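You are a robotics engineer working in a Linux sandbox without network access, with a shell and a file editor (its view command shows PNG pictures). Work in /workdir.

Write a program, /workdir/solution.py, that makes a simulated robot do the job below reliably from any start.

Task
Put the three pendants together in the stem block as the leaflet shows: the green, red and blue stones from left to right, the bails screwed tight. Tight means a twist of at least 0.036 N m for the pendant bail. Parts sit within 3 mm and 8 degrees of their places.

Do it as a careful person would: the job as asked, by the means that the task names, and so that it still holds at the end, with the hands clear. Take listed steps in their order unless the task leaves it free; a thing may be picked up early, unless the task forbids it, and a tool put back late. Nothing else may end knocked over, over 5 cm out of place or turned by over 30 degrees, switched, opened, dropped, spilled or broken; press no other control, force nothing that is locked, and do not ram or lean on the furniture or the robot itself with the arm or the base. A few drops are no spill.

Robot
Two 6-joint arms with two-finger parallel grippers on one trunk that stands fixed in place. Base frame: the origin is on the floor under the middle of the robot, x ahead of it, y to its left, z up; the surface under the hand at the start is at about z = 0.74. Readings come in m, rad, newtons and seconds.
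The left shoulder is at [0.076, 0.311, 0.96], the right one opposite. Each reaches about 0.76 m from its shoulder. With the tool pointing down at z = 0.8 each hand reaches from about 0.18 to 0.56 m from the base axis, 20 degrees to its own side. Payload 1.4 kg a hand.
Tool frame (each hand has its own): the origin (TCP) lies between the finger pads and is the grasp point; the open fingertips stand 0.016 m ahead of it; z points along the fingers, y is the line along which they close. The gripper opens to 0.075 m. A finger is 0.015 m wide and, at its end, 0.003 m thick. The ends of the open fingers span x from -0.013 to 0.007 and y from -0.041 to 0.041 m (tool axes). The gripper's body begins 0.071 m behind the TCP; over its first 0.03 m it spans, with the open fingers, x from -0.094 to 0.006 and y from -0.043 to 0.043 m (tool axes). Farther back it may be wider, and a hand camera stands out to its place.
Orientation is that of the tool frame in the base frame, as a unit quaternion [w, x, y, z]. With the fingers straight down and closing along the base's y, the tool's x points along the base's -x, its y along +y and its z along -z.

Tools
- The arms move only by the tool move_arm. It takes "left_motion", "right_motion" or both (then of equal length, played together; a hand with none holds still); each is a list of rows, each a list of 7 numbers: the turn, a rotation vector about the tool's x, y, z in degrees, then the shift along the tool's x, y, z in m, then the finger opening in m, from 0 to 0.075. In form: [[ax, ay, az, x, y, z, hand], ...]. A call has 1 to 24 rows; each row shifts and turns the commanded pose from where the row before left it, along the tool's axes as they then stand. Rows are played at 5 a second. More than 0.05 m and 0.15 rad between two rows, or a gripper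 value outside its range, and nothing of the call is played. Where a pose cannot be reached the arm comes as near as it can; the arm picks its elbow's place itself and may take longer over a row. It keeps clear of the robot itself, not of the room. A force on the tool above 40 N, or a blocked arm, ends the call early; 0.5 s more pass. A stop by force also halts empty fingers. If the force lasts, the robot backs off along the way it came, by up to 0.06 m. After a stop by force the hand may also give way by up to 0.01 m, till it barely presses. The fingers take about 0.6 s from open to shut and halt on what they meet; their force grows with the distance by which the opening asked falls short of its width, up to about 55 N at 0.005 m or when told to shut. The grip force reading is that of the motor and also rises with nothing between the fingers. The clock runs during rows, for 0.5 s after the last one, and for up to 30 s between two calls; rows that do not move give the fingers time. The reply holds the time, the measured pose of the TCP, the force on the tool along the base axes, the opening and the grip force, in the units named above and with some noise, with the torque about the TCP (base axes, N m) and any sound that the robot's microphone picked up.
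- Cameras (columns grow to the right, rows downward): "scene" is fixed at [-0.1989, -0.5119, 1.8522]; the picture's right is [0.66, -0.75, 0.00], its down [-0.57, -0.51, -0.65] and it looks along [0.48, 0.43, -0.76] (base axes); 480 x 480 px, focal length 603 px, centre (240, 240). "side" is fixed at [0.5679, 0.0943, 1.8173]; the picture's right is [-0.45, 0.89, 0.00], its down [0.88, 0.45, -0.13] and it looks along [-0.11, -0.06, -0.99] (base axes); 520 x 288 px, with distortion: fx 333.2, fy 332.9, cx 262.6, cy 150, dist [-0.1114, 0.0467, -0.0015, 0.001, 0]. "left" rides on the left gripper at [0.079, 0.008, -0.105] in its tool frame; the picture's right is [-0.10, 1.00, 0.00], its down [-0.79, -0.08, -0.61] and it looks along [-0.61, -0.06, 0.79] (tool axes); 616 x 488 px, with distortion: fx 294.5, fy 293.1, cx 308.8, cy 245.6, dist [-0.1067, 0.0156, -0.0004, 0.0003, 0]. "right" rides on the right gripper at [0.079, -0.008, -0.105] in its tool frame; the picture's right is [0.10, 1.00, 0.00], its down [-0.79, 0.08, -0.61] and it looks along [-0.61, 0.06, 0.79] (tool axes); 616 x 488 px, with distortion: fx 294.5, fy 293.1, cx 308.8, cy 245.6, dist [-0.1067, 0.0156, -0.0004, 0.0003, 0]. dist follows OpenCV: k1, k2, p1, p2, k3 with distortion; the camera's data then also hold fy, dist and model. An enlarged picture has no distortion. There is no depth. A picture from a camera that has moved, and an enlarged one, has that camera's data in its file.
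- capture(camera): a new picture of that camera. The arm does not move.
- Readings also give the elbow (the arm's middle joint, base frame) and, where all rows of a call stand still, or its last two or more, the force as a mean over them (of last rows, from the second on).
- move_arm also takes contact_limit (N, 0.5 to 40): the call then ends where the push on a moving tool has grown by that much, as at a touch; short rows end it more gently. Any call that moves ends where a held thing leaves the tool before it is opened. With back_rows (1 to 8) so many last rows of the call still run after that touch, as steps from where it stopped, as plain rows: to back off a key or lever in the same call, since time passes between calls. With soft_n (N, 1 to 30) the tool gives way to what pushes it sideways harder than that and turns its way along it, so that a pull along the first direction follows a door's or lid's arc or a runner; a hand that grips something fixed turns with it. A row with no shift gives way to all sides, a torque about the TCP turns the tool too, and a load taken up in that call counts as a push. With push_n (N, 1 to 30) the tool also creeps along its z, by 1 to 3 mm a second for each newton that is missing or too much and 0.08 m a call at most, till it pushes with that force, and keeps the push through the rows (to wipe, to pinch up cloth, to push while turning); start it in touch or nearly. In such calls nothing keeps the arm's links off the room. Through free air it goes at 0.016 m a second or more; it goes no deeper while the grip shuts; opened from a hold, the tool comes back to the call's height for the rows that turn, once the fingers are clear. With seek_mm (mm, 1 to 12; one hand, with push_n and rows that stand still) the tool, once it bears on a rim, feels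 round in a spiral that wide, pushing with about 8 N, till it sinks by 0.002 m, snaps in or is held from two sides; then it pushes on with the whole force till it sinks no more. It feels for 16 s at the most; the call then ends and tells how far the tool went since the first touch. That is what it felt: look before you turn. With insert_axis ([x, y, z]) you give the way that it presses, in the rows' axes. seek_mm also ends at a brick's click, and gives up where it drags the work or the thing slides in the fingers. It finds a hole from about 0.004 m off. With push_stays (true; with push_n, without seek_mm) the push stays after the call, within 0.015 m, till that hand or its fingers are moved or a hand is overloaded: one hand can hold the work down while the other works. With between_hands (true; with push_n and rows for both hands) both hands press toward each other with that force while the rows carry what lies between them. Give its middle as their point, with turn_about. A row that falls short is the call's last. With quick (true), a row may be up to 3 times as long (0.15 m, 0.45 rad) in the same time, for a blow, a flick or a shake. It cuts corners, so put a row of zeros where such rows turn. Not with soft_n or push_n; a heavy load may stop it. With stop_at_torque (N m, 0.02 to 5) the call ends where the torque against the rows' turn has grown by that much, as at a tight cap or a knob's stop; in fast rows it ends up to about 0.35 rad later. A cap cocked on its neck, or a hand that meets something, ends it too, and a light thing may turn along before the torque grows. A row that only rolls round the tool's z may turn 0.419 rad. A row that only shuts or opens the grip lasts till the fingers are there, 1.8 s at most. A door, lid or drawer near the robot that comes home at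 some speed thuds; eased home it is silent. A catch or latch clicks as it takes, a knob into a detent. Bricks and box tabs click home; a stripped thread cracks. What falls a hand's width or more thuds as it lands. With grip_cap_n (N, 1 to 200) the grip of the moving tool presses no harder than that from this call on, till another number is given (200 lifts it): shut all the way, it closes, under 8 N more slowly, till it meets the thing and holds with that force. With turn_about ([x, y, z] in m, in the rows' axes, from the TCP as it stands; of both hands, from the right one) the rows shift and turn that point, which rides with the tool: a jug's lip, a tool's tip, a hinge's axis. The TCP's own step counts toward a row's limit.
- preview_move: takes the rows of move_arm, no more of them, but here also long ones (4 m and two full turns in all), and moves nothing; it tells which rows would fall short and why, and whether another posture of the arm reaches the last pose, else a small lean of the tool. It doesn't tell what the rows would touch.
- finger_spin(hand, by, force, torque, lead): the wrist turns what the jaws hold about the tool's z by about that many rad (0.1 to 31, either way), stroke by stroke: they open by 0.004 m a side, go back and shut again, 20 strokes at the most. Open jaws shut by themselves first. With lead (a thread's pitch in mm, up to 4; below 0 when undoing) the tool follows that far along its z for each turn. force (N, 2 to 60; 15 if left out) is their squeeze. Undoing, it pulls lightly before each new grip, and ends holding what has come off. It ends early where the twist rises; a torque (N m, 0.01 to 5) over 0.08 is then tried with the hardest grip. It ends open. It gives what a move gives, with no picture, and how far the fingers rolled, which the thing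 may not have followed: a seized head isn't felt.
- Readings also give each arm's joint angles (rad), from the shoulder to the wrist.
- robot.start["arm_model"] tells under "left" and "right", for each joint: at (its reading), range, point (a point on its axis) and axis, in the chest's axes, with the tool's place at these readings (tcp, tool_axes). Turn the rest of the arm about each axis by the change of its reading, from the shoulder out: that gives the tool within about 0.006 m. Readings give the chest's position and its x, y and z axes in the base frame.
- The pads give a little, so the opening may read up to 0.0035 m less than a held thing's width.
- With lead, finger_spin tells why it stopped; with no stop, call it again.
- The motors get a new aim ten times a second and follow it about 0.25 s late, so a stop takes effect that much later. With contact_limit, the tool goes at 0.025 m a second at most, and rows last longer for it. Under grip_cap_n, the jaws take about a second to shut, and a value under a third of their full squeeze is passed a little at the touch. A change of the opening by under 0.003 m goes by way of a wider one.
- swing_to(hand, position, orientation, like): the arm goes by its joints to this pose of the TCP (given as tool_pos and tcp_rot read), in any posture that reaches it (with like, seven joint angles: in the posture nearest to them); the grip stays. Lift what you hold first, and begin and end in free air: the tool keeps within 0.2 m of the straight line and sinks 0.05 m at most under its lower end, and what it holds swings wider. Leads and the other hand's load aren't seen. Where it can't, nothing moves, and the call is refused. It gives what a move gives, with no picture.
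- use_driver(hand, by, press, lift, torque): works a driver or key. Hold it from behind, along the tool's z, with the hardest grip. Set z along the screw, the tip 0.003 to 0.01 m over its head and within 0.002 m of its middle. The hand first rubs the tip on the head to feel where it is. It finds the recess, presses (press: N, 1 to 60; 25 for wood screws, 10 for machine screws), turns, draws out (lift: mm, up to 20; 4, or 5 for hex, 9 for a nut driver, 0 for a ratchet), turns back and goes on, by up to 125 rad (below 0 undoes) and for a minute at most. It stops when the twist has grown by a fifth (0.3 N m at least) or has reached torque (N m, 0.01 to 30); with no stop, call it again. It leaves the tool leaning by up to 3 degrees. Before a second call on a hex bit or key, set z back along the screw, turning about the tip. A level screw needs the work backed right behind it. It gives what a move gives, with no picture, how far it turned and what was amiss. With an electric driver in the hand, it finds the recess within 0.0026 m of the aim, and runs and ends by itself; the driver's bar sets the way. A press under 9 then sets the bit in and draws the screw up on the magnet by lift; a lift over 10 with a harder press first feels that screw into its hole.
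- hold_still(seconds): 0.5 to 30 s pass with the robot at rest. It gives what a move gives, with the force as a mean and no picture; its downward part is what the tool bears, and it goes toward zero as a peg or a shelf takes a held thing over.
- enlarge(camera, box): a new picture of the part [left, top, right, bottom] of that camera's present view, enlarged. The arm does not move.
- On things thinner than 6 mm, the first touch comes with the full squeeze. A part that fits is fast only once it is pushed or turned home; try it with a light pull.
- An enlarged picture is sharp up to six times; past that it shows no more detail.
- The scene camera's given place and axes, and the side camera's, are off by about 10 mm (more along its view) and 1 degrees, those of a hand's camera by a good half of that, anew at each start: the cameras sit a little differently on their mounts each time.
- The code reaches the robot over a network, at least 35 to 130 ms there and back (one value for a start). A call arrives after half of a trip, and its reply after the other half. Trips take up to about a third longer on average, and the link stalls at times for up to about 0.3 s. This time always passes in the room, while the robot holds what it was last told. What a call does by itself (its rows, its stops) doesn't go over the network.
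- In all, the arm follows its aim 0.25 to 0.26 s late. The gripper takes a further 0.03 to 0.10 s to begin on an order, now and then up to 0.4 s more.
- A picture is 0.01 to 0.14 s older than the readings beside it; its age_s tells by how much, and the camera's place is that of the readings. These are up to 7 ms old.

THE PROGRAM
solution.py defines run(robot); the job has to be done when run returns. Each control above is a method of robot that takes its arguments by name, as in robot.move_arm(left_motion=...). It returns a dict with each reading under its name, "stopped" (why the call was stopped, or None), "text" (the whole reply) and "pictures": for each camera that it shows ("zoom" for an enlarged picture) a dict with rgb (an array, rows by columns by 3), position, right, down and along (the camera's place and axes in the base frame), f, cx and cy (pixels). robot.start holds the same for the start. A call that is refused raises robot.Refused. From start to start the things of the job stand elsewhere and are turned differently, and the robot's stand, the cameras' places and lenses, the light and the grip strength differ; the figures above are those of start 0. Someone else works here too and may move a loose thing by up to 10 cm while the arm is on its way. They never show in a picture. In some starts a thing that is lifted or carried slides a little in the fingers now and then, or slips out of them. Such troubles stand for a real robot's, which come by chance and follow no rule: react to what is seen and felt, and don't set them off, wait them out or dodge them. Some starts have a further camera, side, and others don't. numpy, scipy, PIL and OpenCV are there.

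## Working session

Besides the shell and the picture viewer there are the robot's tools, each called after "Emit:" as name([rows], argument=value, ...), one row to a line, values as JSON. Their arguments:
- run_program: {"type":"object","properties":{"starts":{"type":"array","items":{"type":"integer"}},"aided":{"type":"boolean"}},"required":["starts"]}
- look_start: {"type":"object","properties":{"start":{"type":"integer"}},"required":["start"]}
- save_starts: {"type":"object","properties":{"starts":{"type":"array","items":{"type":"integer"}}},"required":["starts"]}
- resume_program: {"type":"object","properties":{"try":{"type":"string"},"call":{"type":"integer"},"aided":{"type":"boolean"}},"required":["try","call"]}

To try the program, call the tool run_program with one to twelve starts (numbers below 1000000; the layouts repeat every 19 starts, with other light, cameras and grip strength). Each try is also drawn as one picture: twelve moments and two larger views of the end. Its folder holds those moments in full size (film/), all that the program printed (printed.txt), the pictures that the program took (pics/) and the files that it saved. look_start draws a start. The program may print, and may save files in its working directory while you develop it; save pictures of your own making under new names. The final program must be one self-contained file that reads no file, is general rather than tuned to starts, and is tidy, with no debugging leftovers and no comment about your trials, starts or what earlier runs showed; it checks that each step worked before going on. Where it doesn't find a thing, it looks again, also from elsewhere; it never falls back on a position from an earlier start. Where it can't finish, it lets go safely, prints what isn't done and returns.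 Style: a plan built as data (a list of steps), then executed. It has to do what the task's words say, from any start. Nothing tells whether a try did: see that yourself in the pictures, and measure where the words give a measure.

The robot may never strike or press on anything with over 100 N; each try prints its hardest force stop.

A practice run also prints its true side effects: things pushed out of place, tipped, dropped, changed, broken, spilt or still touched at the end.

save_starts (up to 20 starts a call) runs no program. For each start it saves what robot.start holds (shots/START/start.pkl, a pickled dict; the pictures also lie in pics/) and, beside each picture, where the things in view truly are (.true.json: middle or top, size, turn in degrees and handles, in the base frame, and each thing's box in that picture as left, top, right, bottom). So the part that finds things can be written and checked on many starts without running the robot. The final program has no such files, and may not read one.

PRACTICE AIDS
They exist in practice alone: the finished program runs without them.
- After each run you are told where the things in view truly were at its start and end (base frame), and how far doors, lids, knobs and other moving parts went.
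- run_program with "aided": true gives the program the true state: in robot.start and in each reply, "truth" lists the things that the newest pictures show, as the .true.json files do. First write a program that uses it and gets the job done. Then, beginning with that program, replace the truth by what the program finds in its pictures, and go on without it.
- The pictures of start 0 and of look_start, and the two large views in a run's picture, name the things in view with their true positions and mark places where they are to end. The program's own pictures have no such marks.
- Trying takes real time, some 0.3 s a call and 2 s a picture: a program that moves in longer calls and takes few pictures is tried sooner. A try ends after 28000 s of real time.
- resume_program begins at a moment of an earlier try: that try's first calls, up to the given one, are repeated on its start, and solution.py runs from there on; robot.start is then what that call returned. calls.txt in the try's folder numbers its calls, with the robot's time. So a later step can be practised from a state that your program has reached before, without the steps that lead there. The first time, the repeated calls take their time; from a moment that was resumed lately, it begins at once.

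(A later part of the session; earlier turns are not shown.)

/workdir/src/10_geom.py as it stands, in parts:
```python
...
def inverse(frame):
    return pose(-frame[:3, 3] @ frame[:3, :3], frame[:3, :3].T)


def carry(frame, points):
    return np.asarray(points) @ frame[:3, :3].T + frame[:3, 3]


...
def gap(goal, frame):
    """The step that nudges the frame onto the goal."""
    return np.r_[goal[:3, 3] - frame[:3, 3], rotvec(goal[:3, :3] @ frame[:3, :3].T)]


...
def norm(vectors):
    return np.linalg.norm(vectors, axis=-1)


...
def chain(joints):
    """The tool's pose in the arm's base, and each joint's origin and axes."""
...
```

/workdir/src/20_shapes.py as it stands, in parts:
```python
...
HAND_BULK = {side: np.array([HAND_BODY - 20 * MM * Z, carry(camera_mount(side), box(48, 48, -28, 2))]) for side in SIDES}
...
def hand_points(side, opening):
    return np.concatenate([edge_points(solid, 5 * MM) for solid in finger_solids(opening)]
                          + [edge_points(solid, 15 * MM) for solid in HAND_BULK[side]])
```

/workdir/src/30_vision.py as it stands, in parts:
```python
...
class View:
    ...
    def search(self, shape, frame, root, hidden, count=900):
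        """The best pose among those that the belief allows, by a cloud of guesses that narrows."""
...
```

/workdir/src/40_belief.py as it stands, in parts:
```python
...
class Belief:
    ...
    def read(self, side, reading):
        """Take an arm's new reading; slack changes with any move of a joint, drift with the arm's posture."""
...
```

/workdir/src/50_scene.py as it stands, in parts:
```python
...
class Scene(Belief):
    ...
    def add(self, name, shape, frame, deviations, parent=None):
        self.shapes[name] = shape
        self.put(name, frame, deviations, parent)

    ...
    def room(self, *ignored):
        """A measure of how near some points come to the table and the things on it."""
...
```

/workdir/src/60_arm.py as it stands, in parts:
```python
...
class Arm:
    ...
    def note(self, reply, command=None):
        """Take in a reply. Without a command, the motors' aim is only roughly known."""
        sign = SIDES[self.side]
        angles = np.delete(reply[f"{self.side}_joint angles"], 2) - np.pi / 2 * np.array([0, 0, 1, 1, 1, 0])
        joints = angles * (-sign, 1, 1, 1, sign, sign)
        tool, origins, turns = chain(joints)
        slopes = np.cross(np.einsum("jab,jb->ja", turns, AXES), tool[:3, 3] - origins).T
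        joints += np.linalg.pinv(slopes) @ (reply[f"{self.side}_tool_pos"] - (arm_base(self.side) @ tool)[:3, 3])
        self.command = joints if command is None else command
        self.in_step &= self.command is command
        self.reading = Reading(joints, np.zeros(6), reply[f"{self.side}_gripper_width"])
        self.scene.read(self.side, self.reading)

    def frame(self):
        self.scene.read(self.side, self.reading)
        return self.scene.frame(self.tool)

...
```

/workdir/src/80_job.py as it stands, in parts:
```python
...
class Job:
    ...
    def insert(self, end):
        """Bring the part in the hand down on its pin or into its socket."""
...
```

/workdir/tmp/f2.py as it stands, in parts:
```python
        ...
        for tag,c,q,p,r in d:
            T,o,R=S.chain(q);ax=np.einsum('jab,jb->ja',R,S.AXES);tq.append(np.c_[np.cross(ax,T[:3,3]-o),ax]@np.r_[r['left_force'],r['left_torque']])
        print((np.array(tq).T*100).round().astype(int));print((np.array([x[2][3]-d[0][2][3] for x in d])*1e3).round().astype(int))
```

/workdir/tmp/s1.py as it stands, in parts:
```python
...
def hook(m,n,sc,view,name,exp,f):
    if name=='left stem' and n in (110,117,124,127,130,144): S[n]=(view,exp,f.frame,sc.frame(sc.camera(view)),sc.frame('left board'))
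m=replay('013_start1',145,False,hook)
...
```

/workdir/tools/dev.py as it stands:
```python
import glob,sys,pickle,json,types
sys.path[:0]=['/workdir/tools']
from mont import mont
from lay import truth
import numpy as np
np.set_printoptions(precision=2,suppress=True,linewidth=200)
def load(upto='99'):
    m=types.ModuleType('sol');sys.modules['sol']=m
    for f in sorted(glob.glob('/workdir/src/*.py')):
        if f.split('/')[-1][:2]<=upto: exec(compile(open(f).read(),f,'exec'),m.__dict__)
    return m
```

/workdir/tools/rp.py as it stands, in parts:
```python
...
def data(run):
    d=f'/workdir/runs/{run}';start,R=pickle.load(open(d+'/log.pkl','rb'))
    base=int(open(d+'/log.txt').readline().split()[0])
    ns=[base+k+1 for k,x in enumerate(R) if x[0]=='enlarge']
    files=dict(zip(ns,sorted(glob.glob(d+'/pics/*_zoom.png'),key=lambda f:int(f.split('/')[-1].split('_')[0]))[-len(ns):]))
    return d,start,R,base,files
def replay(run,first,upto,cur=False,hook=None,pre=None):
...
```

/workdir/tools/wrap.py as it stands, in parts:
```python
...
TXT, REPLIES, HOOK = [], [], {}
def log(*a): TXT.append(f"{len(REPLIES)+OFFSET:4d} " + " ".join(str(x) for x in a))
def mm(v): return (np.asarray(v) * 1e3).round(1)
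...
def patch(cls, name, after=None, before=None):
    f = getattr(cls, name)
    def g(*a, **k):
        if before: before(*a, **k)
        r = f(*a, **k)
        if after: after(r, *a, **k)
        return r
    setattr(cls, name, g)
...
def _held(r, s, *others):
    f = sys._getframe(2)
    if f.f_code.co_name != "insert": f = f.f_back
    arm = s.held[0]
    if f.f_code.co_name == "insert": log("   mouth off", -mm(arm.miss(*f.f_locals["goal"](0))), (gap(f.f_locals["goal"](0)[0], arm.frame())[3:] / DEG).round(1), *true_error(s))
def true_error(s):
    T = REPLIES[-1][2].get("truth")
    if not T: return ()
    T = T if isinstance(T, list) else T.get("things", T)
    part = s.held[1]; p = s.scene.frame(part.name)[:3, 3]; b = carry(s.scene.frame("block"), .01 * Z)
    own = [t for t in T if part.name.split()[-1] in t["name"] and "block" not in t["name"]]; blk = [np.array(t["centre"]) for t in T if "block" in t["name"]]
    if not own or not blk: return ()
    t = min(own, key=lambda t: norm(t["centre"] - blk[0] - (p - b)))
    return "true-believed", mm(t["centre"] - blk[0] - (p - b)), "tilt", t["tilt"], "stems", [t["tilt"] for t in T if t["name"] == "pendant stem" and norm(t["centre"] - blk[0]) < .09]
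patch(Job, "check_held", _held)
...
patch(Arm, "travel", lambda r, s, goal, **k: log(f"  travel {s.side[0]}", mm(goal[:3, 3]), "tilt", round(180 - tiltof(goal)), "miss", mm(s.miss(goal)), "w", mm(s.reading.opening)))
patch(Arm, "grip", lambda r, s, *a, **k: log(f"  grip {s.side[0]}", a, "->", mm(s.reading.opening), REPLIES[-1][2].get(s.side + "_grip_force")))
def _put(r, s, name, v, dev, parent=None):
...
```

```bash
cd /workdir && W=170 tools/lg 026_start115 1118 1131 zzz; echo; W=150 tools/lg 026_start105 105 141 | tail -14; echo;  W=170 tools/lg 026_start105 405 450 | grep -Ev "fit block" | tail -32; cat > tools/tr.py <<'E'
"""tr.py RUN name [from to]: truth history of things whose name contains name"""
import sys,pickle,numpy as np
s,R=pickle.load(open(f'/workdir/runs/{sys.argv[1]}/log.pkl','rb'))
base=int(open(f'/workdir/runs/{sys.argv[1]}/log.txt').readline().split()[0])
a,b=(int(x) for x in sys.argv[3:5]) if len(sys.argv)>3 else (0,10**9)
seen=set()
for i,(n,k,r) in enumerate([(0,0,s)]+R,base):
    for t in r.get('truth') or []:
        if sys.argv[2] in t['name']:
            v=(*t['centre'],t['tilt'])
            if v not in seen and a<=i<=b: print(i,v,end='; ')
            seen.add(v)
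print()
E
python tools/tr.py 026_start115 green 400 2000; python tools/tr.py 026_start103 green | cut -c1-900;  python tools/tr.py 026_start105 green 0 460
```

```text
1118 fit block: sup 0.85 sur 0.9 d [0.2 0.2 -0.5] [0. -0. -0.] 
1118 fit right upper dome: sup 0.74 sur 3.6 d [-0.2 -0.2 0.1] [-0.1 -0.1 -0.1] 
1118 fit right upper dome: sup 0.95 sur 0.8 d [-0.5 -0.1 -0.1] [-0.1 0.3 2.3] 
1118 fit right bail: sup 0.88 sur 0.6 d [0.1 -0.1 -1.2] [-0.3 -0.1 2.2] 
1118 = discover right bail True [-0. 0.3 17.1] tilt 0.5 yaw -49
1119 glide r miss [1.7 1.4 0.2] [0.4 -0.2 -0.] z 99.9 F [-0.7, -1.8, -1.4] Tz 0.04 w 29.9
1119 STEP 21 check the pendant with the left bail t 1967.6
1121 travel r [250. -420. 950.] tilt 0 miss [-0.4 -0.6 -1.1] w 29.9
1123 travel l [312.5 89.6 845.] tilt 15 miss [-1.7 -1.8 0.8] w 29.4
1124 fit block: sup 0.82 sur 0.6 d [0. -0.5 0.] [-0.1 -0. -0.1] 
1124 fit left upper dome: sup 0.89 sur 2.2 d [0.2 0. -0.4] [-0.1 -0. 0.] 
1124 fit left upper dome: sup 0.88 sur 0.4 d [0. 0.3 -0.] [0.1 -0.3 -1.1] 
1124 fit left bail: sup 0.90 sur 0.9 d [0.1 0.4 -1.3] [0.4 0.5 3.4] 
1124 = discover left bail True [-0.4 0.2 16.8] tilt 0.7 yaw -3
1124 STEP 22 check the pendant with the middle bail t 1982.6
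1125 travel l [306.5 21.1 845.] tilt 15 miss [-0.7 -1.6 -0.4] w 29.4
1126 fit block: sup 0.96 sur 1.1 d [-0.1 -0.1 -0.2] [-0. 0.1 0.1] 
1126 fit middle upper dome: sup 0.86 sur 0.9 d [0. -0. -0.1] [-0.1 0. 0.2] 
1126 fit middle upper dome: sup 0.86 sur 0.4 d [-0. 0. -0.] [-0.3 -0. 1.] 
1126 fit middle bail: sup 0.82 sur 1.3 d [-0.4 0.1 -1.3] [0.1 0.2 12.4] 
1126 = discover middle bail True [-0. -0.5 16.8] tilt 0.4 yaw 64
1126 STEP 23 check the pendant with the right bail t 1986.8
1128 travel l [250. 420. 950.] tilt 0 miss [-0.5 0.3 0.4] w 29.4
1130 travel r [298.7 -64.3 845.] tilt 15 miss [0.5 2.4 1.4] w 29.9
1131 fit block: sup 0.92 sur 1.0 d [-0.2 0.6 0.6] [0.1 -0. 0.2] 
1131 fit right upper dome: sup 0.66 sur 3.9 d [-0.2 0.2 -0.6] [0. -0. -0.] 
1131 fit right upper dome: sup 0.79 sur 1.6 d [-1.7 -1.2 -0.] [2.8 -1.7 -1.7] 
1131 fit right bail: sup 0.79 sur 0.9 d [-0.1 0.4 0.4] [-1.5 -0.8 0.9] 
1131 = discover right bail True [-0.1 -0.3 18.5] tilt 2.3 yaw -51
1131 TROUBLE the right bail is not in its place
1131 RECOVER

 109 travel r [250. -420. 950.] tilt 0 miss [0.8 -1.7 0.8] w 74.9
 111 travel l [499.4 17.9 800.6] tilt 30 miss [-1.3 -2.9 -0.2] w 69.8
 112 fit block: sup 0.71 sur 1.2 d [0.4 0.4 0.9] [0.1 -0.1 -0.1] 
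 112 fit block: sup 0.84 sur 0.8 d [0.6 0.2 1.2] [-0.4 -0.7 -0.1] 
 112 = block in None [499.6 14. 740.] axis [0. 0.] yaw -86.8
 113 glide l miss [-0.8 -0.6 -1.2] [-0.2 0.2 -0.1] z 31.2 F [0.6, 0.3, 1.3] Tz 0.02 w 69.8
 114 fit block: sup 0.69 sur 0.9 d [-0.1 -0. -0.1] [0.1 0. -0.] 
 114 fit block: sup 0.79 sur 0.4 d [-0.1 0.3 -0.3] [0.5 -0.1 -0.1] 
 114 = block in None [499.7 14. 740.] axis [0. 0.] yaw -86.8
 115 glide l miss [0.2 0. 0.4] [0.2 0.1 -0.] z 9.6 F [0.1, 0.5, 1.8] Tz 0.04 w 69.8
 117 grip l (0,) -> 55.1 54.2
 141 !! move_arm stopped in row 3 (left hand): the force on the tool passed its limit at 43 N (the readings are from after the stop); the commanded po
 141 TROUBLE the left arm stopped: stopped in row 3 (left hand): the force on the tool passed its limit at 43 N (the readings are from after the stop)
 141 RECOVER

 426 = green stone in None [540.9 70.6 746.4] axis [-82.1 -0.8] yaw 144.9
 427 glide l miss [0.5 -0.1 0.8] [-0.1 -0.2 -0.2] z 20.3 F [-3.6, 2.0, 2.3] Tz -0.05 w 27.4
 428 fit green stone: sup 0.92 sur 1.4 d [-0.3 0.3 0.1] [-0.7 -0.6 2.9] 
 428 = green stone in None [540.8 70.6 746.4] axis [-82. -1.5] yaw 144.8
 429 stroke l miss [0.1 0.3 -0.3] [-0.1 0. 0.1] q3 -0.45
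 431 fit green stone: sup 0.94 sur 1.5 d [-0.1 0.3 0.3] [-0.2 -0.6 2.9] 
 431 = green stone in None [540.8 70.6 746.4] axis [-81.7 -2.4] yaw 145.5
 433 grip l (0, 20) -> 12.2 16.3
 433 = green stone before [1.9 0. 11.2] axis [49.9 -37.8] yaw -178.7
 434 glide l miss [-0.8 0.7 -0.3] [0.2 0.4 0.] z 46.7 F [0.4, -1.0, -2.1] Tz 0.03 w 12.2
 435 fit green stone: sup 0.95 sur 2.5 d [0.2 -0.1 0.3] [2.6 5.7 0.7] 
 435 = green stone in ('left', 'tool') [1.5 0. 11.1] axis [48.3 -37.8] yaw 178.2
 435 SETDOWN
 436 glide l miss [-0.2 0.4 0.2] [0.1 0.2 0.] z 98.7 F [0.1, 0.5, -1.0] Tz 0.02 w 12.2
 437 travel l [333.5 271.9 797.8] tilt 20 miss [2.5 -0.6 1.] w 12.2
 438 fit green stone: sup 0.99 sur 2.4 d [0.2 -0.2 0.2] [4.1 4.7 0.7] 
 438 = green stone in ('left', 'tool') [1.5 0. 11.1] axis [48.4 -37.8] yaw 178.3
 439 glide l miss [0.8 -0. 0.9] [0.1 0.1 -0.2] z 13.5 F [0.8, -0.5, 0.5] Tz 0.02 w 12.2
 440 sink 4.3 went [0.1 0.2 -3.8] F [-0.4, 0.5, 1.8]
 441 sink 8.6 went [-0. 0.1 -6.4] F [0.8, -0.2, 5.1]
 443 grip l (np.float64(0.025),) -> 25.2 0.0
 444 glide l miss [0.1 0.3 0.9] [-0. 0.1 0.1] z 46.7 F [-0.3, 0.6, -2.3] Tz 0.0 w 25.2
 445 glide l miss [-1.2 0.2 0.2] [-0. 0.2 0.1] z 98.4 F [-0.2, 0.5, -2.4] Tz -0.05 w 25.2
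 446 travel l [310.7 290.2 845.] tilt 18 miss [-0. -0.3 -0.] w 25.2
 449 travel l [306.9 255.7 845.] tilt 18 miss [-1.1 -0.3 -0.8] w 25.2
 450 = discover green stone False
 450 fit green stone: sup 0.79 sur 0.4 d [0.2 0.1 0.1] [-0. -0. 4.8] 
 450 fit green stone: sup 0.78 sur 0.7 d [-0.3 0.7 0.2] [-0. -0.1 -4.8] 
 450 fit green stone: sup 0.95 sur 1.3 d [0.2 -0.2 0.3] [-0.8 -5. 3.5] 
 450 fit green stone: sup 0.96 sur 1.2 d [-0.2 0.3 0.2] [-0.1 -0.2 -3.1] 
 450 = discover green stone True [334.9 269.6 746.4] tilt 85.1 yaw 58
 450 identify green stone [334.1 270.2 750.] True [334.9 269.6 746.4] 85.1
435 (0.592, 0.153, 0.746, 0); 436 (0.593, 0.153, 0.789, 1); 438 (0.592, 0.153, 0.834, 1); 439 (0.327, 0.084, 0.84, 3); 441 (0.326, 0.083, 0.817, 2); 442 (0.325, 0.083, 0.817, 2); 443 (0.327, 0.082, 0.809, 2); 444 (0.326, 0.082, 0.81, 2); 446 (0.325, 0.082, 0.803, 2); 447 (0.326, 0.082, 0.799, 2); 448 (0.325, 0.082, 0.793, 2); 449 (0.326, 0.081, 0.788, 2); 452 (0.326, 0.082, 0.784, 4); 479 (0.326, 0.082, 0.784, 3); 481 (0.326, 0.082, 0.783, 0); 545 (0.326, 0.081, 0.783, 0); 547 (0.326, 0.081, 0.784, 0); 623 (0.326, 0.081, 0.783, 1); 624 (0.326, 0.082, 0.789, 0); 626 (0.326, 0.082, 0.786, 1); 709 (0.326, 0.082, 0.784, 1); 715 (0.326, 0.081, 0.784, 1); 736 (0.326, 0.082, 0.784, 0); 757 (0.326, 0.081, 0.784, 2); 758 (0.326, 0.082, 0.783, 1); 771 (0.326, 0.082, 0.784, 5); 827 (0.327, 0.081, 0.784, 1); 
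0 (0.689, 0.347, 0.746, 97); 439 (0.689, 0.347, 0.747, 93); 440 (0.688, 0.347, 0.787, 93); 442 (0.689, 0.349, 0.841, 93); 443 (0.335, 0.272, 0.789, 89); 445 (0.335, 0.27, 0.755, 88); 446 (0.335, 0.27, 0.75, 88); 447 (0.335, 0.27, 0.746, 89); 448 (0.336, 0.27, 0.746, 89); 449 (0.336, 0.27, 0.746, 83); 466 (0.336, 0.269, 0.747, 85); 467 (0.335, 0.269, 0.786, 85); 468 (0.336, 0.269, 0.786, 85); 469 (0.335, 0.269, 0.837, 84); 470 (0.324, 0.092, 0.837, 1); 472 (0.325, 0.091, 0.818, 1); 474 (0.323, 0.091, 0.809, 1); 475 (0.323, 0.091, 0.808, 1); 476 (0.323, 0.091, 0.807, 1); 478 (0.322, 0.091, 0.807, 1); 480 (0.322, 0.091, 0.803, 1); 481 (0.322, 0.091, 0.797, 1); 482 (0.321, 0.092, 0.792, 1); 483 (0.321, 0.092, 0.788, 1); 486 (0.322, 0.09, 0.784, 5); 487 (0.321, 0.09, 0.783, 0); 593 (0.321, 0.09, 0.784, 0); 683 (0.321, 0.09, 0.784, 1); 684 (0.321, 0.09, 0.783, 1); 685 (0.322, 0.09, 0.788, 1); 
0 (0.542, 0.065, 0.746, 83); 433 (0.541, 0.064, 0.747, 90); 434 (0.542, 0.064, 0.787, 90); 436 (0.542, 0.064, 0.839, 89); 437 (0.335, 0.267, 0.785, 94); 439 (0.337, 0.266, 0.753, 94); 440 (0.337, 0.266, 0.75, 94); 441 (0.337, 0.266, 0.747, 94); 443 (0.337, 0.266, 0.746, 97); 460 (0.34, 0.266, 0.787, 96); 
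```

```bash
cd /workdir && python tools/rp.py 026_start105 490 494 raw w=600; ls runs/026_start105/ runs/026_start105/film; ls runs/026_start105/pics | sed 's/.*_//' | sort | uniq -c
```

```text
runs/026_start105/:
calls.txt
film
film.png
log.pkl
log.txt
pics
printed.txt
solution.py
state00.pkl
state01.pkl
state02.pkl
state03.pkl
state04.pkl
state05.pkl
state06.pkl
state07.pkl
state08.pkl
state09.pkl

runs/026_start105/film:
00_0s.png
01_32s.png
02_73s.png
03_130s.png
04_210s.png
05_306s.png
06_436s.png
07_603s.png
08_784s.png
09_968s.png
10_1134s.png
11_1263s.png
      1 left.json
      1 left.png
      1 right.json
      1 right.png
      1 scene.json
      1 scene.png
      1 side.json
      1 side.png
    213 zoom.json
    213 zoom.png
```

View /workdir/tmp/m.png

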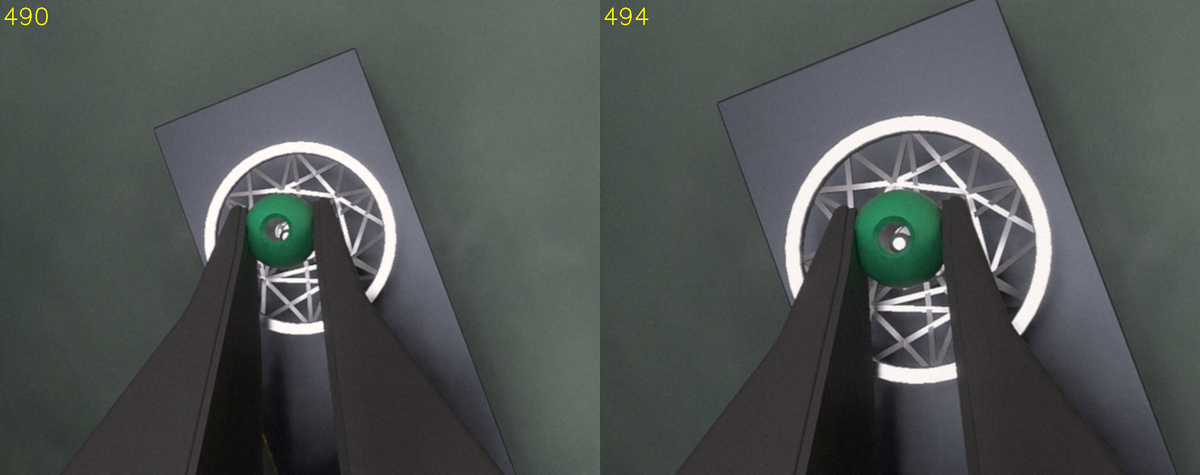

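```bash
cd /workdir && python - <<'E'
import sys;sys.path.insert(0,'tools')
from rp import *
for run in '105 100 103 104 114 115'.split():
    d,s,R,b,f=data('026_start'+run)
    out=[]
    for i,(n,k,r) in enumerate(R[:260]):
        for side in ('left','right'):
            if n=='move_arm' and side+'_motion' in k and .05<r[side+'_gripper_width']<.058 and r[side+'_grip_force']>20: out.append((i+1,r[side+'_force'],r[side+'_tool_pos']))
    print(run,[int(np.linalg.norm(o[1])) for o in out])
    if run=='105': print(out[0],out[-6:])
d,s,R,b,f=data('026_start105')
for i in (118,130,136,138,139,140,141): print([(t['centre'],t['tilt'],t['yaw']) for t in R[i-1][2]['truth'] if 'block' in t['name']],end='')
m=replay('026_start105',400,494)
sc=m.JOB.scene;arm=m.JOB.arms[0];T=arm.frame()
print('clear',m.mm(sc.room('green stone','left stem','left lower dome')(m.carry(T,m.hand_points('left',.012)))),m.mm(sc.room('green stone','left stem','left lower dome')(m.carry(T,m.hand_points('left',.019)))))
print('pin tip in tool',m.mm(m.carry(m.inverse(T)@sc.frame('middle stem'),[0,0,.025])))
E
```

```text
105 [4, 1, 10, 9, 1, 4, 7, 9, 12, 9, 12, 11, 8, 9, 7, 9, 8, 4, 8, 9, 8, 11, 21, 31, 1, 1, 8, 10, 11, 9, 11, 10, 10, 9, 8, 10, 2, 1, 7, 6, 9, 7, 2]
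(117, [3.4, -1.6, 1.7], [0.5007, 0.0189, 0.7582]) [(220, [-0.6, -0.6, 1.1], [0.3081, 0.0303, 0.7597]), (221, [-2.9, 7.1, 0.2], [0.3066, 0.029, 0.7598]), (222, [1.4, 6.3, 0.4], [0.3059, 0.0269, 0.7608]), (223, [0.2, 9.3, 1.4], [0.3055, 0.0261, 0.7608]), (224, [3.6, 7.0, -1.3], [0.3052, 0.0256, 0.7609]), (225, [-0.5, 1.5, -1.9], [0.3069, 0.0287, 0.7613])]
100 [0, 9, 12, 5, 7, 10, 11, 6, 8, 9, 11, 10, 11, 9, 5, 7, 9, 8, 7, 6, 5, 3, 5, 8, 11, 0, 2, 7, 4, 4, 11, 3]
103 [5, 8, 6, 13, 9, 9, 10, 8, 9, 10, 10, 8, 8, 10, 11, 10, 9, 1]
104 [1, 8, 10, 11, 11, 10, 12, 9, 6, 7, 7, 7, 2, 7, 3, 3, 5, 5, 7, 7, 7, 9, 3, 7, 3]
114 [0, 6, 5, 7, 5, 3, 12, 7, 9, 6, 9, 8, 7, 12, 12, 5, 12, 10, 10, 1]
115 [2, 10, 15, 6, 15, 14, 10, 10, 12, 13, 10, 9, 8, 10, 10, 9, 9, 9, 7, 10, 8, 8, 3]
[([0.499, 0.009, 0.751], 2, -87.0)][([0.408, 0.098, 0.75], 0, -42.0)][([0.348, 0.114, 0.751], 3, -62.0)][([0.328, 0.094, 0.751], 2, -71.0)][([0.328, 0.094, 0.751], 2, -71.0)][([0.328, 0.094, 0.751], 2, -71.0)][([0.328, 0.094, 0.751], 2, -71.0)]clear 9.0 7.8
pin tip in tool [-50.6  19.  -31.4]
```

```bash
cd /workdir && python - <<'E'
import sys;sys.path.insert(0,'tools')
from rp import *
def pre(m):
    def after(r,s,*a):
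        n=len(m.REPLIES)+m.OFFSET
        if n>=133:
            r=m.REPLIES[-1][2];T=s.frame();q=s.reading.joints
            print(n,r['left_force'],r['left_torque'],m.mm(T[:3,3]),'q',q.round(2).tolist(),'lead',m.mm(s.command-q),'bulk x',m.mm(m.carry(T,m.HAND_BULK['left'])[...,0].min()),m.mm(m.gap(m.chain(s.command)[0],m.chain(q)[0])[:3]))
    m.patch(m.Arm,'note',after)
m=replay('026_start105',120,141,pre=pre)
E
python tools/tr.py 026_start105 "stone" 1 300;  python tools/tr.py 026_start105 "block" 130 145
```

```text
133 [7.8, -4.0, 0.0] [0.02, 0.23, 0.35] [372.3 137.2 761.7] q [-0.41, 0.48, 0.73, -1.66, -0.24, -0.34] lead [  4.  -23.2  22.4 110.9 -13.9 -41.8] bulk x 252.3 [-27.8  12.7  -3. ]
134 [4.1, -1.3, 0.5] [-0.36, 0.0, 0.64] [361.6 131.1 761.8] q [-0.42, 0.47, 0.73, -1.62, -0.29, -0.46] lead [-17.2 -20.2  23.   97.6 -30.8 -55.6] bulk x 257.9 [-29.7   4.1  -2.4]
135 [8.4, 1.6, -0.1] [-0.36, 0.01, 0.35] [351.2 127.6 762.7] q [-0.45, 0.45, 0.77, -1.64, -0.29, -0.5] lead [-25.4 -20.   33.1  86.9 -37.  -10.5] bulk x 252.6 [-34.9   1.9  -3.7]
136 [8.5, 3.6, 0.0] [-0.28, 0.13, 0.21] [341.6 121.3 763.2] q [-0.48, 0.43, 0.79, -1.64, -0.3, -0.56] lead [-34.1  -8.1  21.7 101.9 -80.5  -4. ] bulk x 243.8 [-41.4  -4.7  -4.2]
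137 [6.6, 5.2, 0.4] [-0.21, 0.08, 0.4] [328.7 110.5 763.1] q [-0.52, 0.43, 0.78, -1.59, -0.33, -0.65] lead [ -37.5    5.5   13.5   97.5 -125.1    0.4] bulk x 236.1 [-45.  -10.5  -3.5]
138 [6.0, 9.2, 2.6] [-0.27, 0.24, 0.06] [322.3 101.  762.9] q [-0.55, 0.44, 0.76, -1.55, -0.33, -0.63] lead [ -43.3   22.5    5.    61.9 -124.9   13.7] bulk x 232.7 [-39.9 -15.3  -5.2]
139 [1.8, 16.7, 13.6] [-0.58, 0.2, -0.2] [321.6  99.5 763.3] q [-0.57, 0.44, 0.73, -1.51, -0.3, -0.62] lead [ -61.4   44.1    1.4  -12.  -142.    46. ] bulk x 232.9 [-35.3 -29.9  -8. ]
140 [1.2, 22.7, 21.5] [-0.47, 0.42, -0.47] [321.6  97.4 762. ] q [-0.6, 0.46, 0.7, -1.48, -0.24, -0.59] lead [ -77.8   64.9   -5.8  -93.6 -184.1   70.5] bulk x 231.7 [-31.3 -49.9  -9.2]
141 [1.0, -0.3, -1.3] [0.03, 0.33, -0.13] [324.1  99.3 761.9] q [-0.62, 0.47, 0.68, -1.44, -0.18, -0.58] lead [0. 0. 0. 0. 0. 0.] bulk x 232.5 [0. 0. 0.]

130 (0.408, 0.098, 0.75, 0); 131 (0.398, 0.108, 0.75, 0); 132 (0.384, 0.123, 0.75, 0); 133 (0.378, 0.128, 0.75, 0); 134 (0.368, 0.123, 0.75, 1); 135 (0.357, 0.12, 0.751, 2); 136 (0.348, 0.114, 0.751, 3); 137 (0.336, 0.103, 0.751, 3); 138 (0.328, 0.094, 0.751, 2); 142 (0.329, 0.094, 0.75, 0); 
```

View /workdir/runs/026_start105/film/04_210s.png

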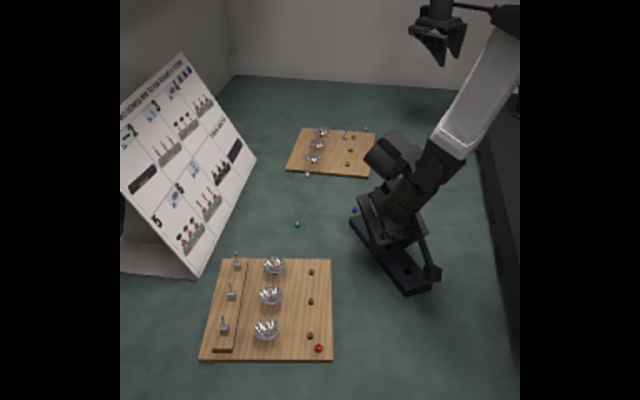

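```bash
cd /workdir && cat > tools/sm.py <<'E'
"""per-step summary: picks, tries (sink sequences), strokes, time"""
import sys,re,glob,numpy as np
def vec(s): return np.array([float(x) for x in s.replace(',',' ').split()])
for f in sorted(sum((glob.glob(f'/workdir/runs/{a}*/log.txt') for a in sys.argv[1:]),[])):
    L=open(f).read().split('\n');out=[];cur=None;prev=''
    for l in L:
        w=l.split()
        if len(w)<2: continue
        if w[1]=='STEP':
            cur=dict(k=int(w[2]),n=w[0],t=float(w[-1]),p=0,s=0,st=0,g=0,x='',last=0);out.append(cur)
        elif w[1]=='sink':
            cur['s']+=prev!='sink'
        elif 'before' in w: cur['p']+=1
        elif w[1]=='stroke': cur['st']+=1
        elif w[1]=='grip' and '(0,' in l: cur['g']+=1
        elif w[1]=='SETDOWN': cur['x']+='D';cur['s']-=1
        elif w[1]=='TROUBLE': cur['x']+='!'
        elif w[1]=='identify' and cur['k']>1: cur['x']+='I' if 'True' in l else 'i'
        prev=w[1]
    print(f.split('/')[-2],' '.join((f"{c['k']}@{c['n']}:" if c['x'] or c['s']>1 or c['st']>12 else '')+(f"{c['s']}/{c['st']}" if c['k']<18 else str(c['g']))+c['x'] for c in out if 2<c['k']<21 or c['x']),L[-2][-8:])
E
python tools/sm.py 026; python - <<'E'
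import re,glob,numpy as np
A=[]
for f in glob.glob('/workdir/runs/026*/log.txt'):
    seq=[]
    for l in open(f):
        m=re.search(r'sink (\S+) went \[(.*?)\]',l)
        if m: seq.append([float(m[1]),*map(float,m[2].split())])
        elif seq:
            if seq[-1][0]+seq[-1][3]<2.5 and seq[-1][0]>12: A+=seq[:-1]
            seq=[]
A=np.array(A);print(len(A),np.percentile(A[:,0]+A[:,3],[1,10,50,90,99,100]),np.percentile(np.hypot(A[:,1],A[:,2]),[50,90,99,100]))
E
awk '/STEP 18/,/STEP 19/' runs/026_start104/log.txt | grep -E "glide|discover" | sed -E 's/.*Tz (\S+) w (\S+)/\1:\2/; s/.*True \[(.*)\] tilt.*yaw (.*)/[\1] \2;/' | tr -s ' ' | tr '\n' ' '
```

```text
026_start100 3@160:2/4 4@195:2/11 5@235:2/4 1/6 1/5 8@335:0/1!D! 8@453:0/1I!D! D cpu 85
026_start103 1/8 4@171:2/3 5@202:2/9 1/6 1/4 8@308:0/1!D 8@381:1/8I 9@423:1/12DI 1/11 1/12 1/4 1/2 1/8 15@656:6/26 16@755:1/17 1/2 19 19 19  cpu 199
026_start104 1/2 1/3 5@202:2/8 1/5 1/4 1/9 1/5 1/4 1/2 1/2 1/7 1/3 1/3 1/7 1/5 19 19 19  cpu 178
026_start105 2@108:0/0! 1/9 1/2 1/9 1/3 1/4 1/9 9@422:8/51DI!D!!!  cpu 104
026_start114 1/6 1/11 5@209:2/9 1/6 1/9 1/6 1/6 1/2 11@421:4/23i!!!!  cpu 128
026_start115 1/7 1/7 5@209:10/39 1/5 1/8 1/6 1/5 1/5 1/8 1/3 1/3 1/2 1/2 1/12 1/7 19 19 19 23@1126:0! 23@1178:0! 23@1227:0! 23@1276:0!  cpu 219
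122 [-1.758 -1.    -0.1    0.8    2.316  3.3  ] [0.50990195 1.10408249 2.37809808 4.45982062]
[-0.5 0.4 19. ] -52; -0.02:29.6 [-0.6 0.3 19.3] -52; -0.03:11.8 -0.07:30.0 [-0.7 0.2 19. ] -10; 0.05:11.5 -0.01:29.6 [-0.4 0.1 18.9] 27; 0.04:11.5 -0.03:29.6 [-0.5 0.1 18.7] 62; 0.0:11.5 -0.05:29.6 [-0.5 0. 18.5] -67; 0.05:11.5 -0.04:29.6 [-0.5 -0. 18.3] -27; 0.06:11.5 -0.04:29.6 [-0. -0. 18.3] 22; 0.07:11.5 -0.01:29.6 [-0. -0. 18.1] 59; 0.04:11.5 -0.03:29.6 [-0.1 -0.1 17.9] -73; 0.06:11.5 -0.04:29.6 [ 0. -0.1 17.7] -29; 0.04:11.5 -0.04:29.6 [-0. -0.2 17.6] 18; 0.05:11.5 -0.01:29.6 [ 0. -0.1 17.5] 59; 0.02:11.5 -0.04:29.6 [ 0.3 -0.2 17.2] -77; 0.08:11.5 -0.04:29.6 [-0. -0.3 17.2] -26; 0.03:11.5 -0.05:29.6 [ 0. -0.4 17.2] 19; 0.05:11.5 -0.06:29.6 [-0. -0.4 16.9] 60; 0.08:11.5 -0.06:29.6 [-0. -0.4 16.8] -67; 0.06:11.5 -0.04:29.6 [-0. -0.3 16.7] 59; 0.02:11.5 -0.03:29.6 [-0.1 -0.5 16.7] 58; 0.04:11.5 -0.06:29.6 [-0.1 -0.4 16.9] 65; 0.03:29.6 
```

```bash
cd /workdir && cat > tools/tries.py <<'E'
"""tries.py RUN from to: the look before each sink and the end of the sink"""
import sys,re
last=None;seq=None
for l in open(f'/workdir/runs/{sys.argv[1]}/log.txt'):
    w=l.split()
    if not w or not w[0].isdigit() or not int(sys.argv[2])<=int(w[0])<=int(sys.argv[3]): continue
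    l=re.sub(r' +',' ',l.strip()).replace('[ ','[').replace(' ]',']')
    if w[1]=='sink':
        if seq is None: print(re.sub(r'(mouth off \[.*?\]) \[.*?\]',r'\1',last or '').replace('mouth off ','').replace('true-believed','e').split(' stems')[0],end=' => ')
        seq=re.search(r'sink (.*?) F',l)[1]
    elif 'mouth off' in l or 'PULL' in l:
        if seq: print(seq,re.search(r'stems.*|PULL.*|$',l)[0][:45]);seq=None
        if 'mouth' in l: last=l
print()
E
python tools/tries.py 026_start115 130 320; python tools/tries.py 026_start100 160 275;python tools/tries.py 026_start103 135 240;python tools/tries.py 026_start104 135 240;  python tools/tries.py 026_start103 656 800; python - <<'E'
import pickle
s,R=pickle.load(open('/workdir/runs/026_start104/log.pkl','rb'))
print([t for t in R[-8][2]['truth'] if 'bail' in t['name']][:1])
E
```

```text
168 [-0.2 -0.4 3.5] e [-0.2 0.8 0.5] tilt 2 => 15.5 went [0.7 -0.6 -15.1] stems [1]
201 [0.1 0.4 3.3] e [0.9 0.7 0.7] tilt 1 => 15.3 went [-0.1 -0.5 -14.6] stems [0, 1]
233 [0.3 0.9 2.4] e [2. 1.3 0.6] tilt 1 => 10.1 went [-0.6 0.8 -4.7] stems [0, 0, 1]
241 [0.4 1.2 -1.3] e [1.9 2.3 1.3] tilt 1 => 5.7 went [0. -0.1 -0.5] stems [0, 0, 1]
249 [1.4 1. 2.8] e [2.8 1.6 1.2] tilt 1 => 9.9 went [0.2 0.4 -4.8] stems [0, 0, 2]
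257 [-0.1 2.2 -1.4] e [2.3 2.2 1.4] tilt 2 => 5.6 went [0.1 0.2 -0.5] stems [0, 0, 2]
269 [2.8 1.2 3.] e [2.6 2.2 1.] tilt 2 => 10.4 went [0.9 0.7 -5.1] stems [0, 0, 2]
277 [2.1 0.4 -1.3] e [2.5 2.2 1.3] tilt 2 => 5.6 went [0.1 -0.3 -0.5] stems [0, 0, 2]
289 [0.6 2.1 3.6] e [2.7 2.3 1.4] tilt 1 => 9.4 went [0. -0.3 -3.8] stems [0, 0, 1]
297 [0.6 1.8 -1.3] e [2.8 2.9 1.3] tilt 1 => 5.6 went [0.3 -0.1 -0.5] stems [0, 0, 1]
306 [0.4 -0.5 3.2] e [1.6 1.2 0.8] tilt 1 => 10.1 went [0.2 -0.1 -6.2] stems [0, 0, 1]
309 [0.4 -1. -2.9] e [1.6 1.7 1.9] tilt 1 => 9.3 went [-0.3 0.2 -7.4] stems [0, 0, 1]

184 [0.7 0.1 3.4] e [1.3 -0.1 -0.4] tilt 0 => 10.3 went [-0.1 -0.2 -5.1] stems [1]
187 [0.9 1.5 -1.9] e [0.4 -0.8 -0.1] tilt 1 => 7.5 went [-0.2 -0.3 -3.5] stems [1]
220 [1.1 -0.6 4.1] e [1.2 0.9 0.9] tilt 2 => 10.4 went [-1.6 -0.2 -6.5] stems [0, 0]
228 [0.3 -1.6 -2.5] e [0.8 1.5 0.5] tilt 0 => 6.0 went [-0.6 -0. -3.1] stems [0, 0]
258 [0. 0.1 3.9] e [1. 1.8 1.1] tilt 1 => 10.6 went [-0.3 0.4 -5.8] stems [0, 0, 1]
261 [-0. 0.4 -1.6] e [0.2 1.6 1.6] tilt 1 => 7.8 went [0.3 0. -2.6] stems [0, 0, 0]

163 [-0.2 0.4 2.2] e [0.2 -0.6 0.8] tilt 1 => 14.2 went [0.8 -0.9 -13.6] stems [1]
191 [0.2 0.8 3.1] e [0.9 1.3 0.9] tilt 1 => 10.1 went [0.2 -1.1 -5.3] stems [0, 1]
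194 [0.5 -0.5 -2.1] e [1.6 0.7 1.1] tilt 1 => 6.8 went [-0.5 -0.3 -2.5] stems [0, 1]
232 [0.1 0.4 1.8] e [1.3 1.6 1.2] tilt 2 => 9.2 went [0.2 -1.3 -4.7] stems [0, 0, 1]
235 [0. -1.3 -2.6] e [1.4 1.3 0.6] tilt 1 => 5.6 went [0.1 -0.6 -1.3] stems [0, 0, 1]

165 [-0.3 -0.2 2.4] e [-0.3 -0.6 0.6] tilt 2 => 14.4 went [0.8 -0.1 -13.9] stems [1]
194 [0.1 0.6 3.3] e [-0.3 -0.7 0.7] tilt 1 => 15.3 went [0.4 -0. -14.6] stems [0, 1]
228 [-0.3 0.1 2.5] e [1.3 0.9 1.5] tilt 2 => 9.7 went [-0.3 -1.2 -5.1] stems [0, 0, 1]
231 [0.1 -1.5 -2.6] e [1.1 1.2 1.6] tilt 1 => 6.0 went [-0.4 -0.8 -1.4] stems [0, 0, 1]

681 [0.3 1. 2.4] e [1.3 -0. -1.5] tilt 0 => 8.6 went [-0.7 -0.7 -5.3] PULL gap [-0.9 -0.7 -23.6] {'block', 'left ba
691 [-0. 0.1 2.3] e [0.5 -0.5 -1.5] tilt 1 => 7.8 went [-0.3 0. -4.3] PULL gap [-1.2 -1.1 -23.7] {'block', 'left ba
703 [1. 0.5 2.3] e [0.2 -0.8 -0.5] tilt 1 => 7.8 went [-0.4 0. -4.6] PULL gap [-1. -1.2 -23.6] {'block', 'left bai
713 [-1.4 -0.3 2.2] e [0.6 -0.2 -1.4] tilt 2 => 7.7 went [-0.1 -0.4 -4.] PULL gap [-0.6 -0.8 -24.1] {'block', 'left ba
727 [-0.2 0.1 2.7] e [-0.6 -0.5 -1.9] tilt 2 => 4.5 went [-0.9 -0.7 -0.3] PULL gap [2.1 -1.9 -30.4] {'block', 'left bai
743 [-1.4 -1.7 2.1] e [0.2 -0.3 -2.2] tilt 4 => 9.2 went [-1. -0.1 -5.4] PULL gap [-0.5 0.2 -22.9] {'block', 'left bai
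793 [-0.7 -0. -1.5] e [1.3 -0.8 0.1] tilt 1 => 4.0 went [-0.2 0.5 -2.4] PULL gap [1.1 -0.8 -21.7] {'block', 'middle b

[{'name': 'pendant bail', 'centre': [0.319, 0.073, 0.805], 'size': [0.012, 0.012, 0.024], 'yaw': -117.0, 'tilt': 0, 'foot_top_z': [0.793, 0.817]}]
```

```bash
cd /workdir && W=140 tools/lg 026_start103 681 700 ; python - <<'E'
import pickle,re,glob,numpy as np
for run in ('103','104','115'):
    s,R=pickle.load(open(f'/workdir/runs/026_start{run}/log.pkl','rb'))
    for l in open(f'/workdir/runs/026_start{run}/log.txt'):
        if 'PULL' in l:
            n=int(l.split()[0]);o=[]
            for k in range(n-3,n+1):
                T=R[k-1][2]['truth'];p=R[k-1][2]['right_tool_pos']
                b=min((t for t in T if 'bail' in t['name']),key=lambda t:np.linalg.norm(np.subtract(t['centre'],p)))['centre']
                d=max((t['centre'] for t in T if 'dome' in t['name'] and np.hypot(*np.subtract(t['centre'],b)[:2])<.02),key=lambda c:c[2])
                o.append((round(b[2]*1e3),round(d[2]*1e3)))
            print(run,re.sub(' +',' ',l[:42]),o)
E
```

```text
 681 fit left bail: sup 0.82 sur 1.1 d [-0.2 -0.1 0.] [1.7 -2.4 -0.3] 
 681 fit left bail: sup 0.77 sur 0.6 d [-0.2 -0. 0.1] [2.2 -1.7 -0.3] 
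 681 fit left upper dome: sup 0.87 sur 0.4 d [0. -0.2 0.1] [-0. -0.1 0.1] 
 681 fit block: sup 1.00 sur 0.2 d [0. -0. -0.1] [0. 0. 0.] 
 681 = left bail in ('left', 'tool') [6.8 0.1 7.6] axis [47.4 0.] yaw -138.9
 681 mouth off [0.3 1. 2.4] [-1.4 1.2 -0.1] true-believed [1.3 -0. -1.5] tilt 0 stems [0, 0, 0]
 682 stroke l miss [-0.4 -0.2 -0.1] [-0.1 0. 0.] q3 -0.27
 683 sink 4.3 went [-0.8 -0.5 -3.8] F [-0.7, -0.7, 1.4]
 684 sink 8.6 went [-0.7 -0.7 -5.3] F [-1.9, 1.2, 3.0]
 685 glide l miss [-0.4 -0.5 -0.8] [-0.2 -0.3 -0.] z 67.1 F [-1.4, 0.8, -1.9] Tz -0.04 w 11.8
 686 fit left bail: sup 0.75 sur 2.0 d [-0.2 -0.1 0.1] [-0. -1.2 0.2] 
 686 fit left bail: sup 0.82 sur 0.7 d [-0.1 -0. 0.7] [-1.1 -0.2 0.3] 
 686 fit left upper dome: sup 0.79 sur 1.3 d [0.4 -2. 4.9] [0.7 -0.7 -0.5] 
 686 fit block: sup 0.99 sur 0.7 d [-0.1 -0.4 0.] [-0. -0. -0.] 
 686 = left bail in ('left', 'tool') [6.9 0.1 7.6] axis [47.1 0.3] yaw -139.2
 686 PULL gap [-0.9 -0.7 -23.6] {'block', 'left bail', 'left upper dome'}
 687 glide l miss [-0.4 -1.3 1.5] [-0. 0. -0.] z 68.6 F [-1.1, 1.0, -1.4] Tz 0.01 w 11.8
 688 glide l miss [-1.5 0.4 0.9] [0.1 0.4 0.3] z 74.5 F [3.9, -0.8, -3.1] Tz 0.06 w 11.8
 689 fit left bail: sup 0.75 sur 1.3 d [-0.3 -0.1 0.2] [1.7 -3. 0.3] 
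 689 fit left bail: sup 0.78 sur 1.0 d [-0.2 -0.1 -0.1] [-2.3 -0.2 1.3] 
 689 fit left upper dome: sup 0.58 sur 0.6 d [-0.3 0.1 -0.] [0.2 0. 0.4] 
 689 fit block: sup 0.95 sur 2.1 d [0.3 -0.2 -0.] [-0.1 -0.1 -0.] 
 689 = left bail in ('left', 'tool') [7. 0.1 7.6] axis [47.7 0.1] yaw -138.9
 689 mouth off [1.4 -0.5 11.2] [-0. 0.7 0.2] true-believed [0. -0.8 -2.4] tilt 1 stems [1, 0, 0]
 690 stroke l miss [-0. -0.2 0.7] [0.1 -0. -0.2] q3 -0.26
 691 fit left bail: sup 0.74 sur 1.4 d [-0.4 -0.1 0.2] [1.9 -3.3 0.3] 
 691 fit left bail: sup 0.61 sur 2.2 d [1.3 1.5 -0.5] [-4.1 10.2 -0.7] 
 691 fit left upper dome: sup 0.51 sur 2.0 d [-0.8 -0.2 0.3] [0. 0. 0.2] REJ
 691 fit block: sup 0.97 sur 0.9 d [0.1 0.1 -0.] [0. 0. 0.1] 
 691 = left bail in ('left', 'tool') [7. 0.1 7.7] axis [48. 0.2] yaw -138.8
 691 mouth off [-0. 0.1 2.3] [-0.1 0.9 0.2] true-believed [0.5 -0.5 -1.5] tilt 1 stems [1, 0, 0]
 692 sink 3.9 went [-0.3 -0.2 -4.] F [0.2, -0.4, 1.8]
 693 sink 7.8 went [-0.3 0. -4.3] F [-0.6, 0.4, 2.4]
 694 glide l miss [-1.6 0.7 2.7] [0.2 0.2 0.2] z 63.7 F [3.9, -1.9, -2.6] Tz 0.04 w 11.8
 695 glide l miss [-1.5 1.3 1.2] [0. 0.2 -0.] z 67.2 F [3.3, -0.6, -2.7] Tz 0.01 w 11.8
 696 fit left bail: sup 0.72 sur 0.8 d [-0.1 0. 0.] [-0. -1. 0.3] 
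 696 fit left bail: sup 0.80 sur 0.7 d [-0.1 -0.1 -1.] [-1.1 0.6 -0.8] 
 696 fit left upper dome: sup 0.76 sur 1.1 d [-0.7 0. 4.5] [0.3 -1. 0.7] 
 696 fit block: sup 1.00 sur 0.3 d [0.1 0.1 -0.1] [0. 0. 0.] 
 696 = left bail in ('left', 'tool') [7. 0.1 7.7] axis [48.4 0.4] yaw -138.6
 696 PULL gap [-1.2 -1.1 -23.7] {'block', 'left bail', 'left upper dome'}
 697 glide l miss [0. 0.5 1.2] [0. 0. 0.1] z 69.0 F [-0.4, -0.6, -2.8] Tz 0.01 w 11.8
 698 glide l miss [-1.9 0.3 0.5] [0.4 0.7 0.1] z 74.9 F [-2.4, -0.2, -0.8] Tz -0.03 w 11.8
 699 fit left bail: sup 0.82 sur 1.1 d [-0.3 -0. 0.1] [-0.1 -2.3 0.6] 
 699 fit left bail: sup 0.80 sur 0.6 d [-0.4 -0.1 -0.3] [0.1 -2.4 0.2] 
 699 fit left upper dome: sup 0.55 sur 0.7 d [-0.1 -0.3 0.1] [0. -0. 0.6] 
 699 fit block: sup 0.95 sur 3.6 d [0.4 0.5 0.2] [0.1 -0.1 -0.] 
 699 = left bail in ('left', 'tool') [6.9 0.1 7.6] axis [46.2 0.8] yaw -139.7
 699 mouth off [1.5 -0.9 11.1] [1.9 -0.6 0.2] true-believed [-0.3 -0.9 -1.3] tilt 0 stems [0, 0, 0]
 700 stroke l miss [0.5 1. -4.] [0.4 -0.3 -0.1] q3 -0.27Traceback (most recent call last):
  File "<stdin>", line 10, in <module>
ValueError: max() iterable argument is empty
```

```bash
cd /workdir && python tools/rp.py 026_start115 233 269 w=750; tools/lg 026_start115 224 290 | grep -E "fit|mouth" | cut -c1-100 | head -40
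```

```text
diverged at 235
 225 fit right stem: sup 0.93 sur 2.2 d [-0.1 0.1 -0.4] [-1.1 0.7 -2.2] 
 225 fit block: sup 0.97 sur 1.4 d [-0. 0.3 0.6] [0.2 -0.1 -0.1] 
 225 mouth off [3.1 2.4 33.5] [-0. -0.5 0.] true-believed [2.9 2.3 1.5] tilt 1 stems [0, 0]
 227 fit right stem: sup 0.94 sur 2.1 d [-0.1 0.3 -0.5] [-2. 0.8 -2.] 
 227 fit block: sup 0.98 sur 1.3 d [-0.2 0.2 0.5] [0.1 0.1 0.1] 
 227 mouth off [0.4 1.8 8.3] [0.4 -0.2 -0.2] true-believed [2.7 1.6 0.7] tilt 1 stems [0, 0, 1]
 233 fit right stem: sup 0.97 sur 1.1 d [0. 0.3 -0.5] [-2.1 0.4 -0.] 
 233 fit block: sup 0.98 sur 2.3 d [0.8 0.9 -0.1] [0.1 0. 0.1] 
 233 mouth off [0.3 0.9 2.4] [0.8 0.2 -0.6] true-believed [2. 1.3 0.6] tilt 1 stems [0, 0, 1]
 241 fit right stem: sup 0.96 sur 1.2 d [0. 0.3 -0.5] [-1.9 0.4 -0.1] 
 241 fit block: sup 0.94 sur 1.2 d [0.1 0.7 -0.1] [0.1 0.1 0.1] 
 241 mouth off [0.4 1.2 -1.3] [0.5 0.4 -0.1] true-believed [1.9 2.3 1.3] tilt 1 stems [0, 0, 1]
 244 fit right stem: sup 0.98 sur 0.7 d [-0. 0.1 -0.3] [0.2 -0. -0.2] 
 244 fit block: sup 0.94 sur 1.7 d [-0.4 -0.5 0.1] [-0.1 0. -0.1] 
 244 mouth off [3.9 0.2 -1.1] [-0.5 1.1 -0.3] true-believed [2.7 1.7 1.1] tilt 1 stems [0, 0, 1]
 247 fit right stem: sup 0.96 sur 1.1 d [0. 0.3 -0.4] [-2.3 0.5 0.2] 
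 247 fit block: sup 0.97 sur 0.9 d [0.4 0.3 0.] [0.1 -0. -0.] 
 247 mouth off [0.5 -0.9 11.4] [2.1 -0.3 -0.2] true-believed [1.6 1.6 -0.4] tilt 0 stems [0, 0, 0]
 249 fit right stem: sup 0.97 sur 1.1 d [0. 0.3 -0.4] [-2.1 0.4 0.] 
 249 fit block: sup 0.99 sur 1.9 d [-0.9 -0.6 0.3] [-0. 0.1 -0.1] 
 249 mouth off [1.4 1. 2.8] [0.1 -0. -0.2] true-believed [2.8 1.6 1.2] tilt 1 stems [0, 0, 1]
 257 fit right stem: sup 1.00 sur 0.5 d [-0. 0.1 -0.3] [0. 0. -0.2] 
 257 fit block: sup 0.94 sur 3.0 d [1.3 1.1 -0.4] [0.1 -0.1 0.2] 
 257 mouth off [-0.1 2.2 -1.4] [-1.7 0. 0.3] true-believed [2.3 2.2 1.4] tilt 2 stems [0, 0, 2]
 260 fit right stem: sup 0.99 sur 0.7 d [-0. 0.1 -0.3] [0.3 -0. -0.2] 
 260 fit block: sup 0.97 sur 0.7 d [0.2 0.3 -0.] [0. -0. 0.] 
 260 mouth off [1.1 1.5 -1.3] [-1.7 -0.1 0.2] true-believed [2.1 1.9 1.3] tilt 2 stems [0, 0, 2]
 263 fit right stem: sup 0.93 sur 2.0 d [-0.1 0.3 -0.4] [-2.1 0.8 -1.9] 
 263 fit block: sup 0.97 sur 1.0 d [-0.1 -0.3 0.4] [-0. -0. -0.1] 
 263 mouth off [1.2 -0.8 11.8] [1.6 -0.8 0.8] true-believed [1.6 1.7 0.2] tilt 0 stems [0, 0, 0]
 269 fit right stem: sup 0.96 sur 1.0 d [0. 0.3 -0.4] [-2. 0.4 -0.] 
 269 fit block: sup 0.98 sur 1.3 d [-0.8 -0.5 0.2] [-0. 0.1 -0.1] 
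 269 mouth off [2.8 1.2 3.] [0.4 0.6 -0.1] true-believed [2.6 2.2 1.] tilt 2 stems [0, 0, 2]
 277 fit right stem: sup 0.95 sur 1.1 d [0. 0.3 -0.4] [-1.7 0.4 0.] 
 277 fit block: sup 0.98 sur 2.0 d [0.6 1.1 -0.4] [0.1 0. 0.1] 
 277 mouth off [2.1 0.4 -1.3] [0.1 0.9 1.] true-believed [2.5 2.2 1.3] tilt 2 stems [0, 0, 2]
 280 fit right stem: sup 0.95 sur 1.1 d [0. 0.2 -0.4] [-2.1 0.4 0.] 
 280 fit block: sup 0.96 sur 0.5 d [0.1 -0.1 0.] [-0. 0. 0.] 
 280 mouth off [6.1 -1.9 -1.3] [0.9 1.2 0.9] true-believed [2.6 2.1 1.3] tilt 2 stems [0, 0, 2]
 283 fit right stem: sup 0.96 sur 1.0 d [0. 0.3 -0.3] [-2. 0.4 0.1] 
```

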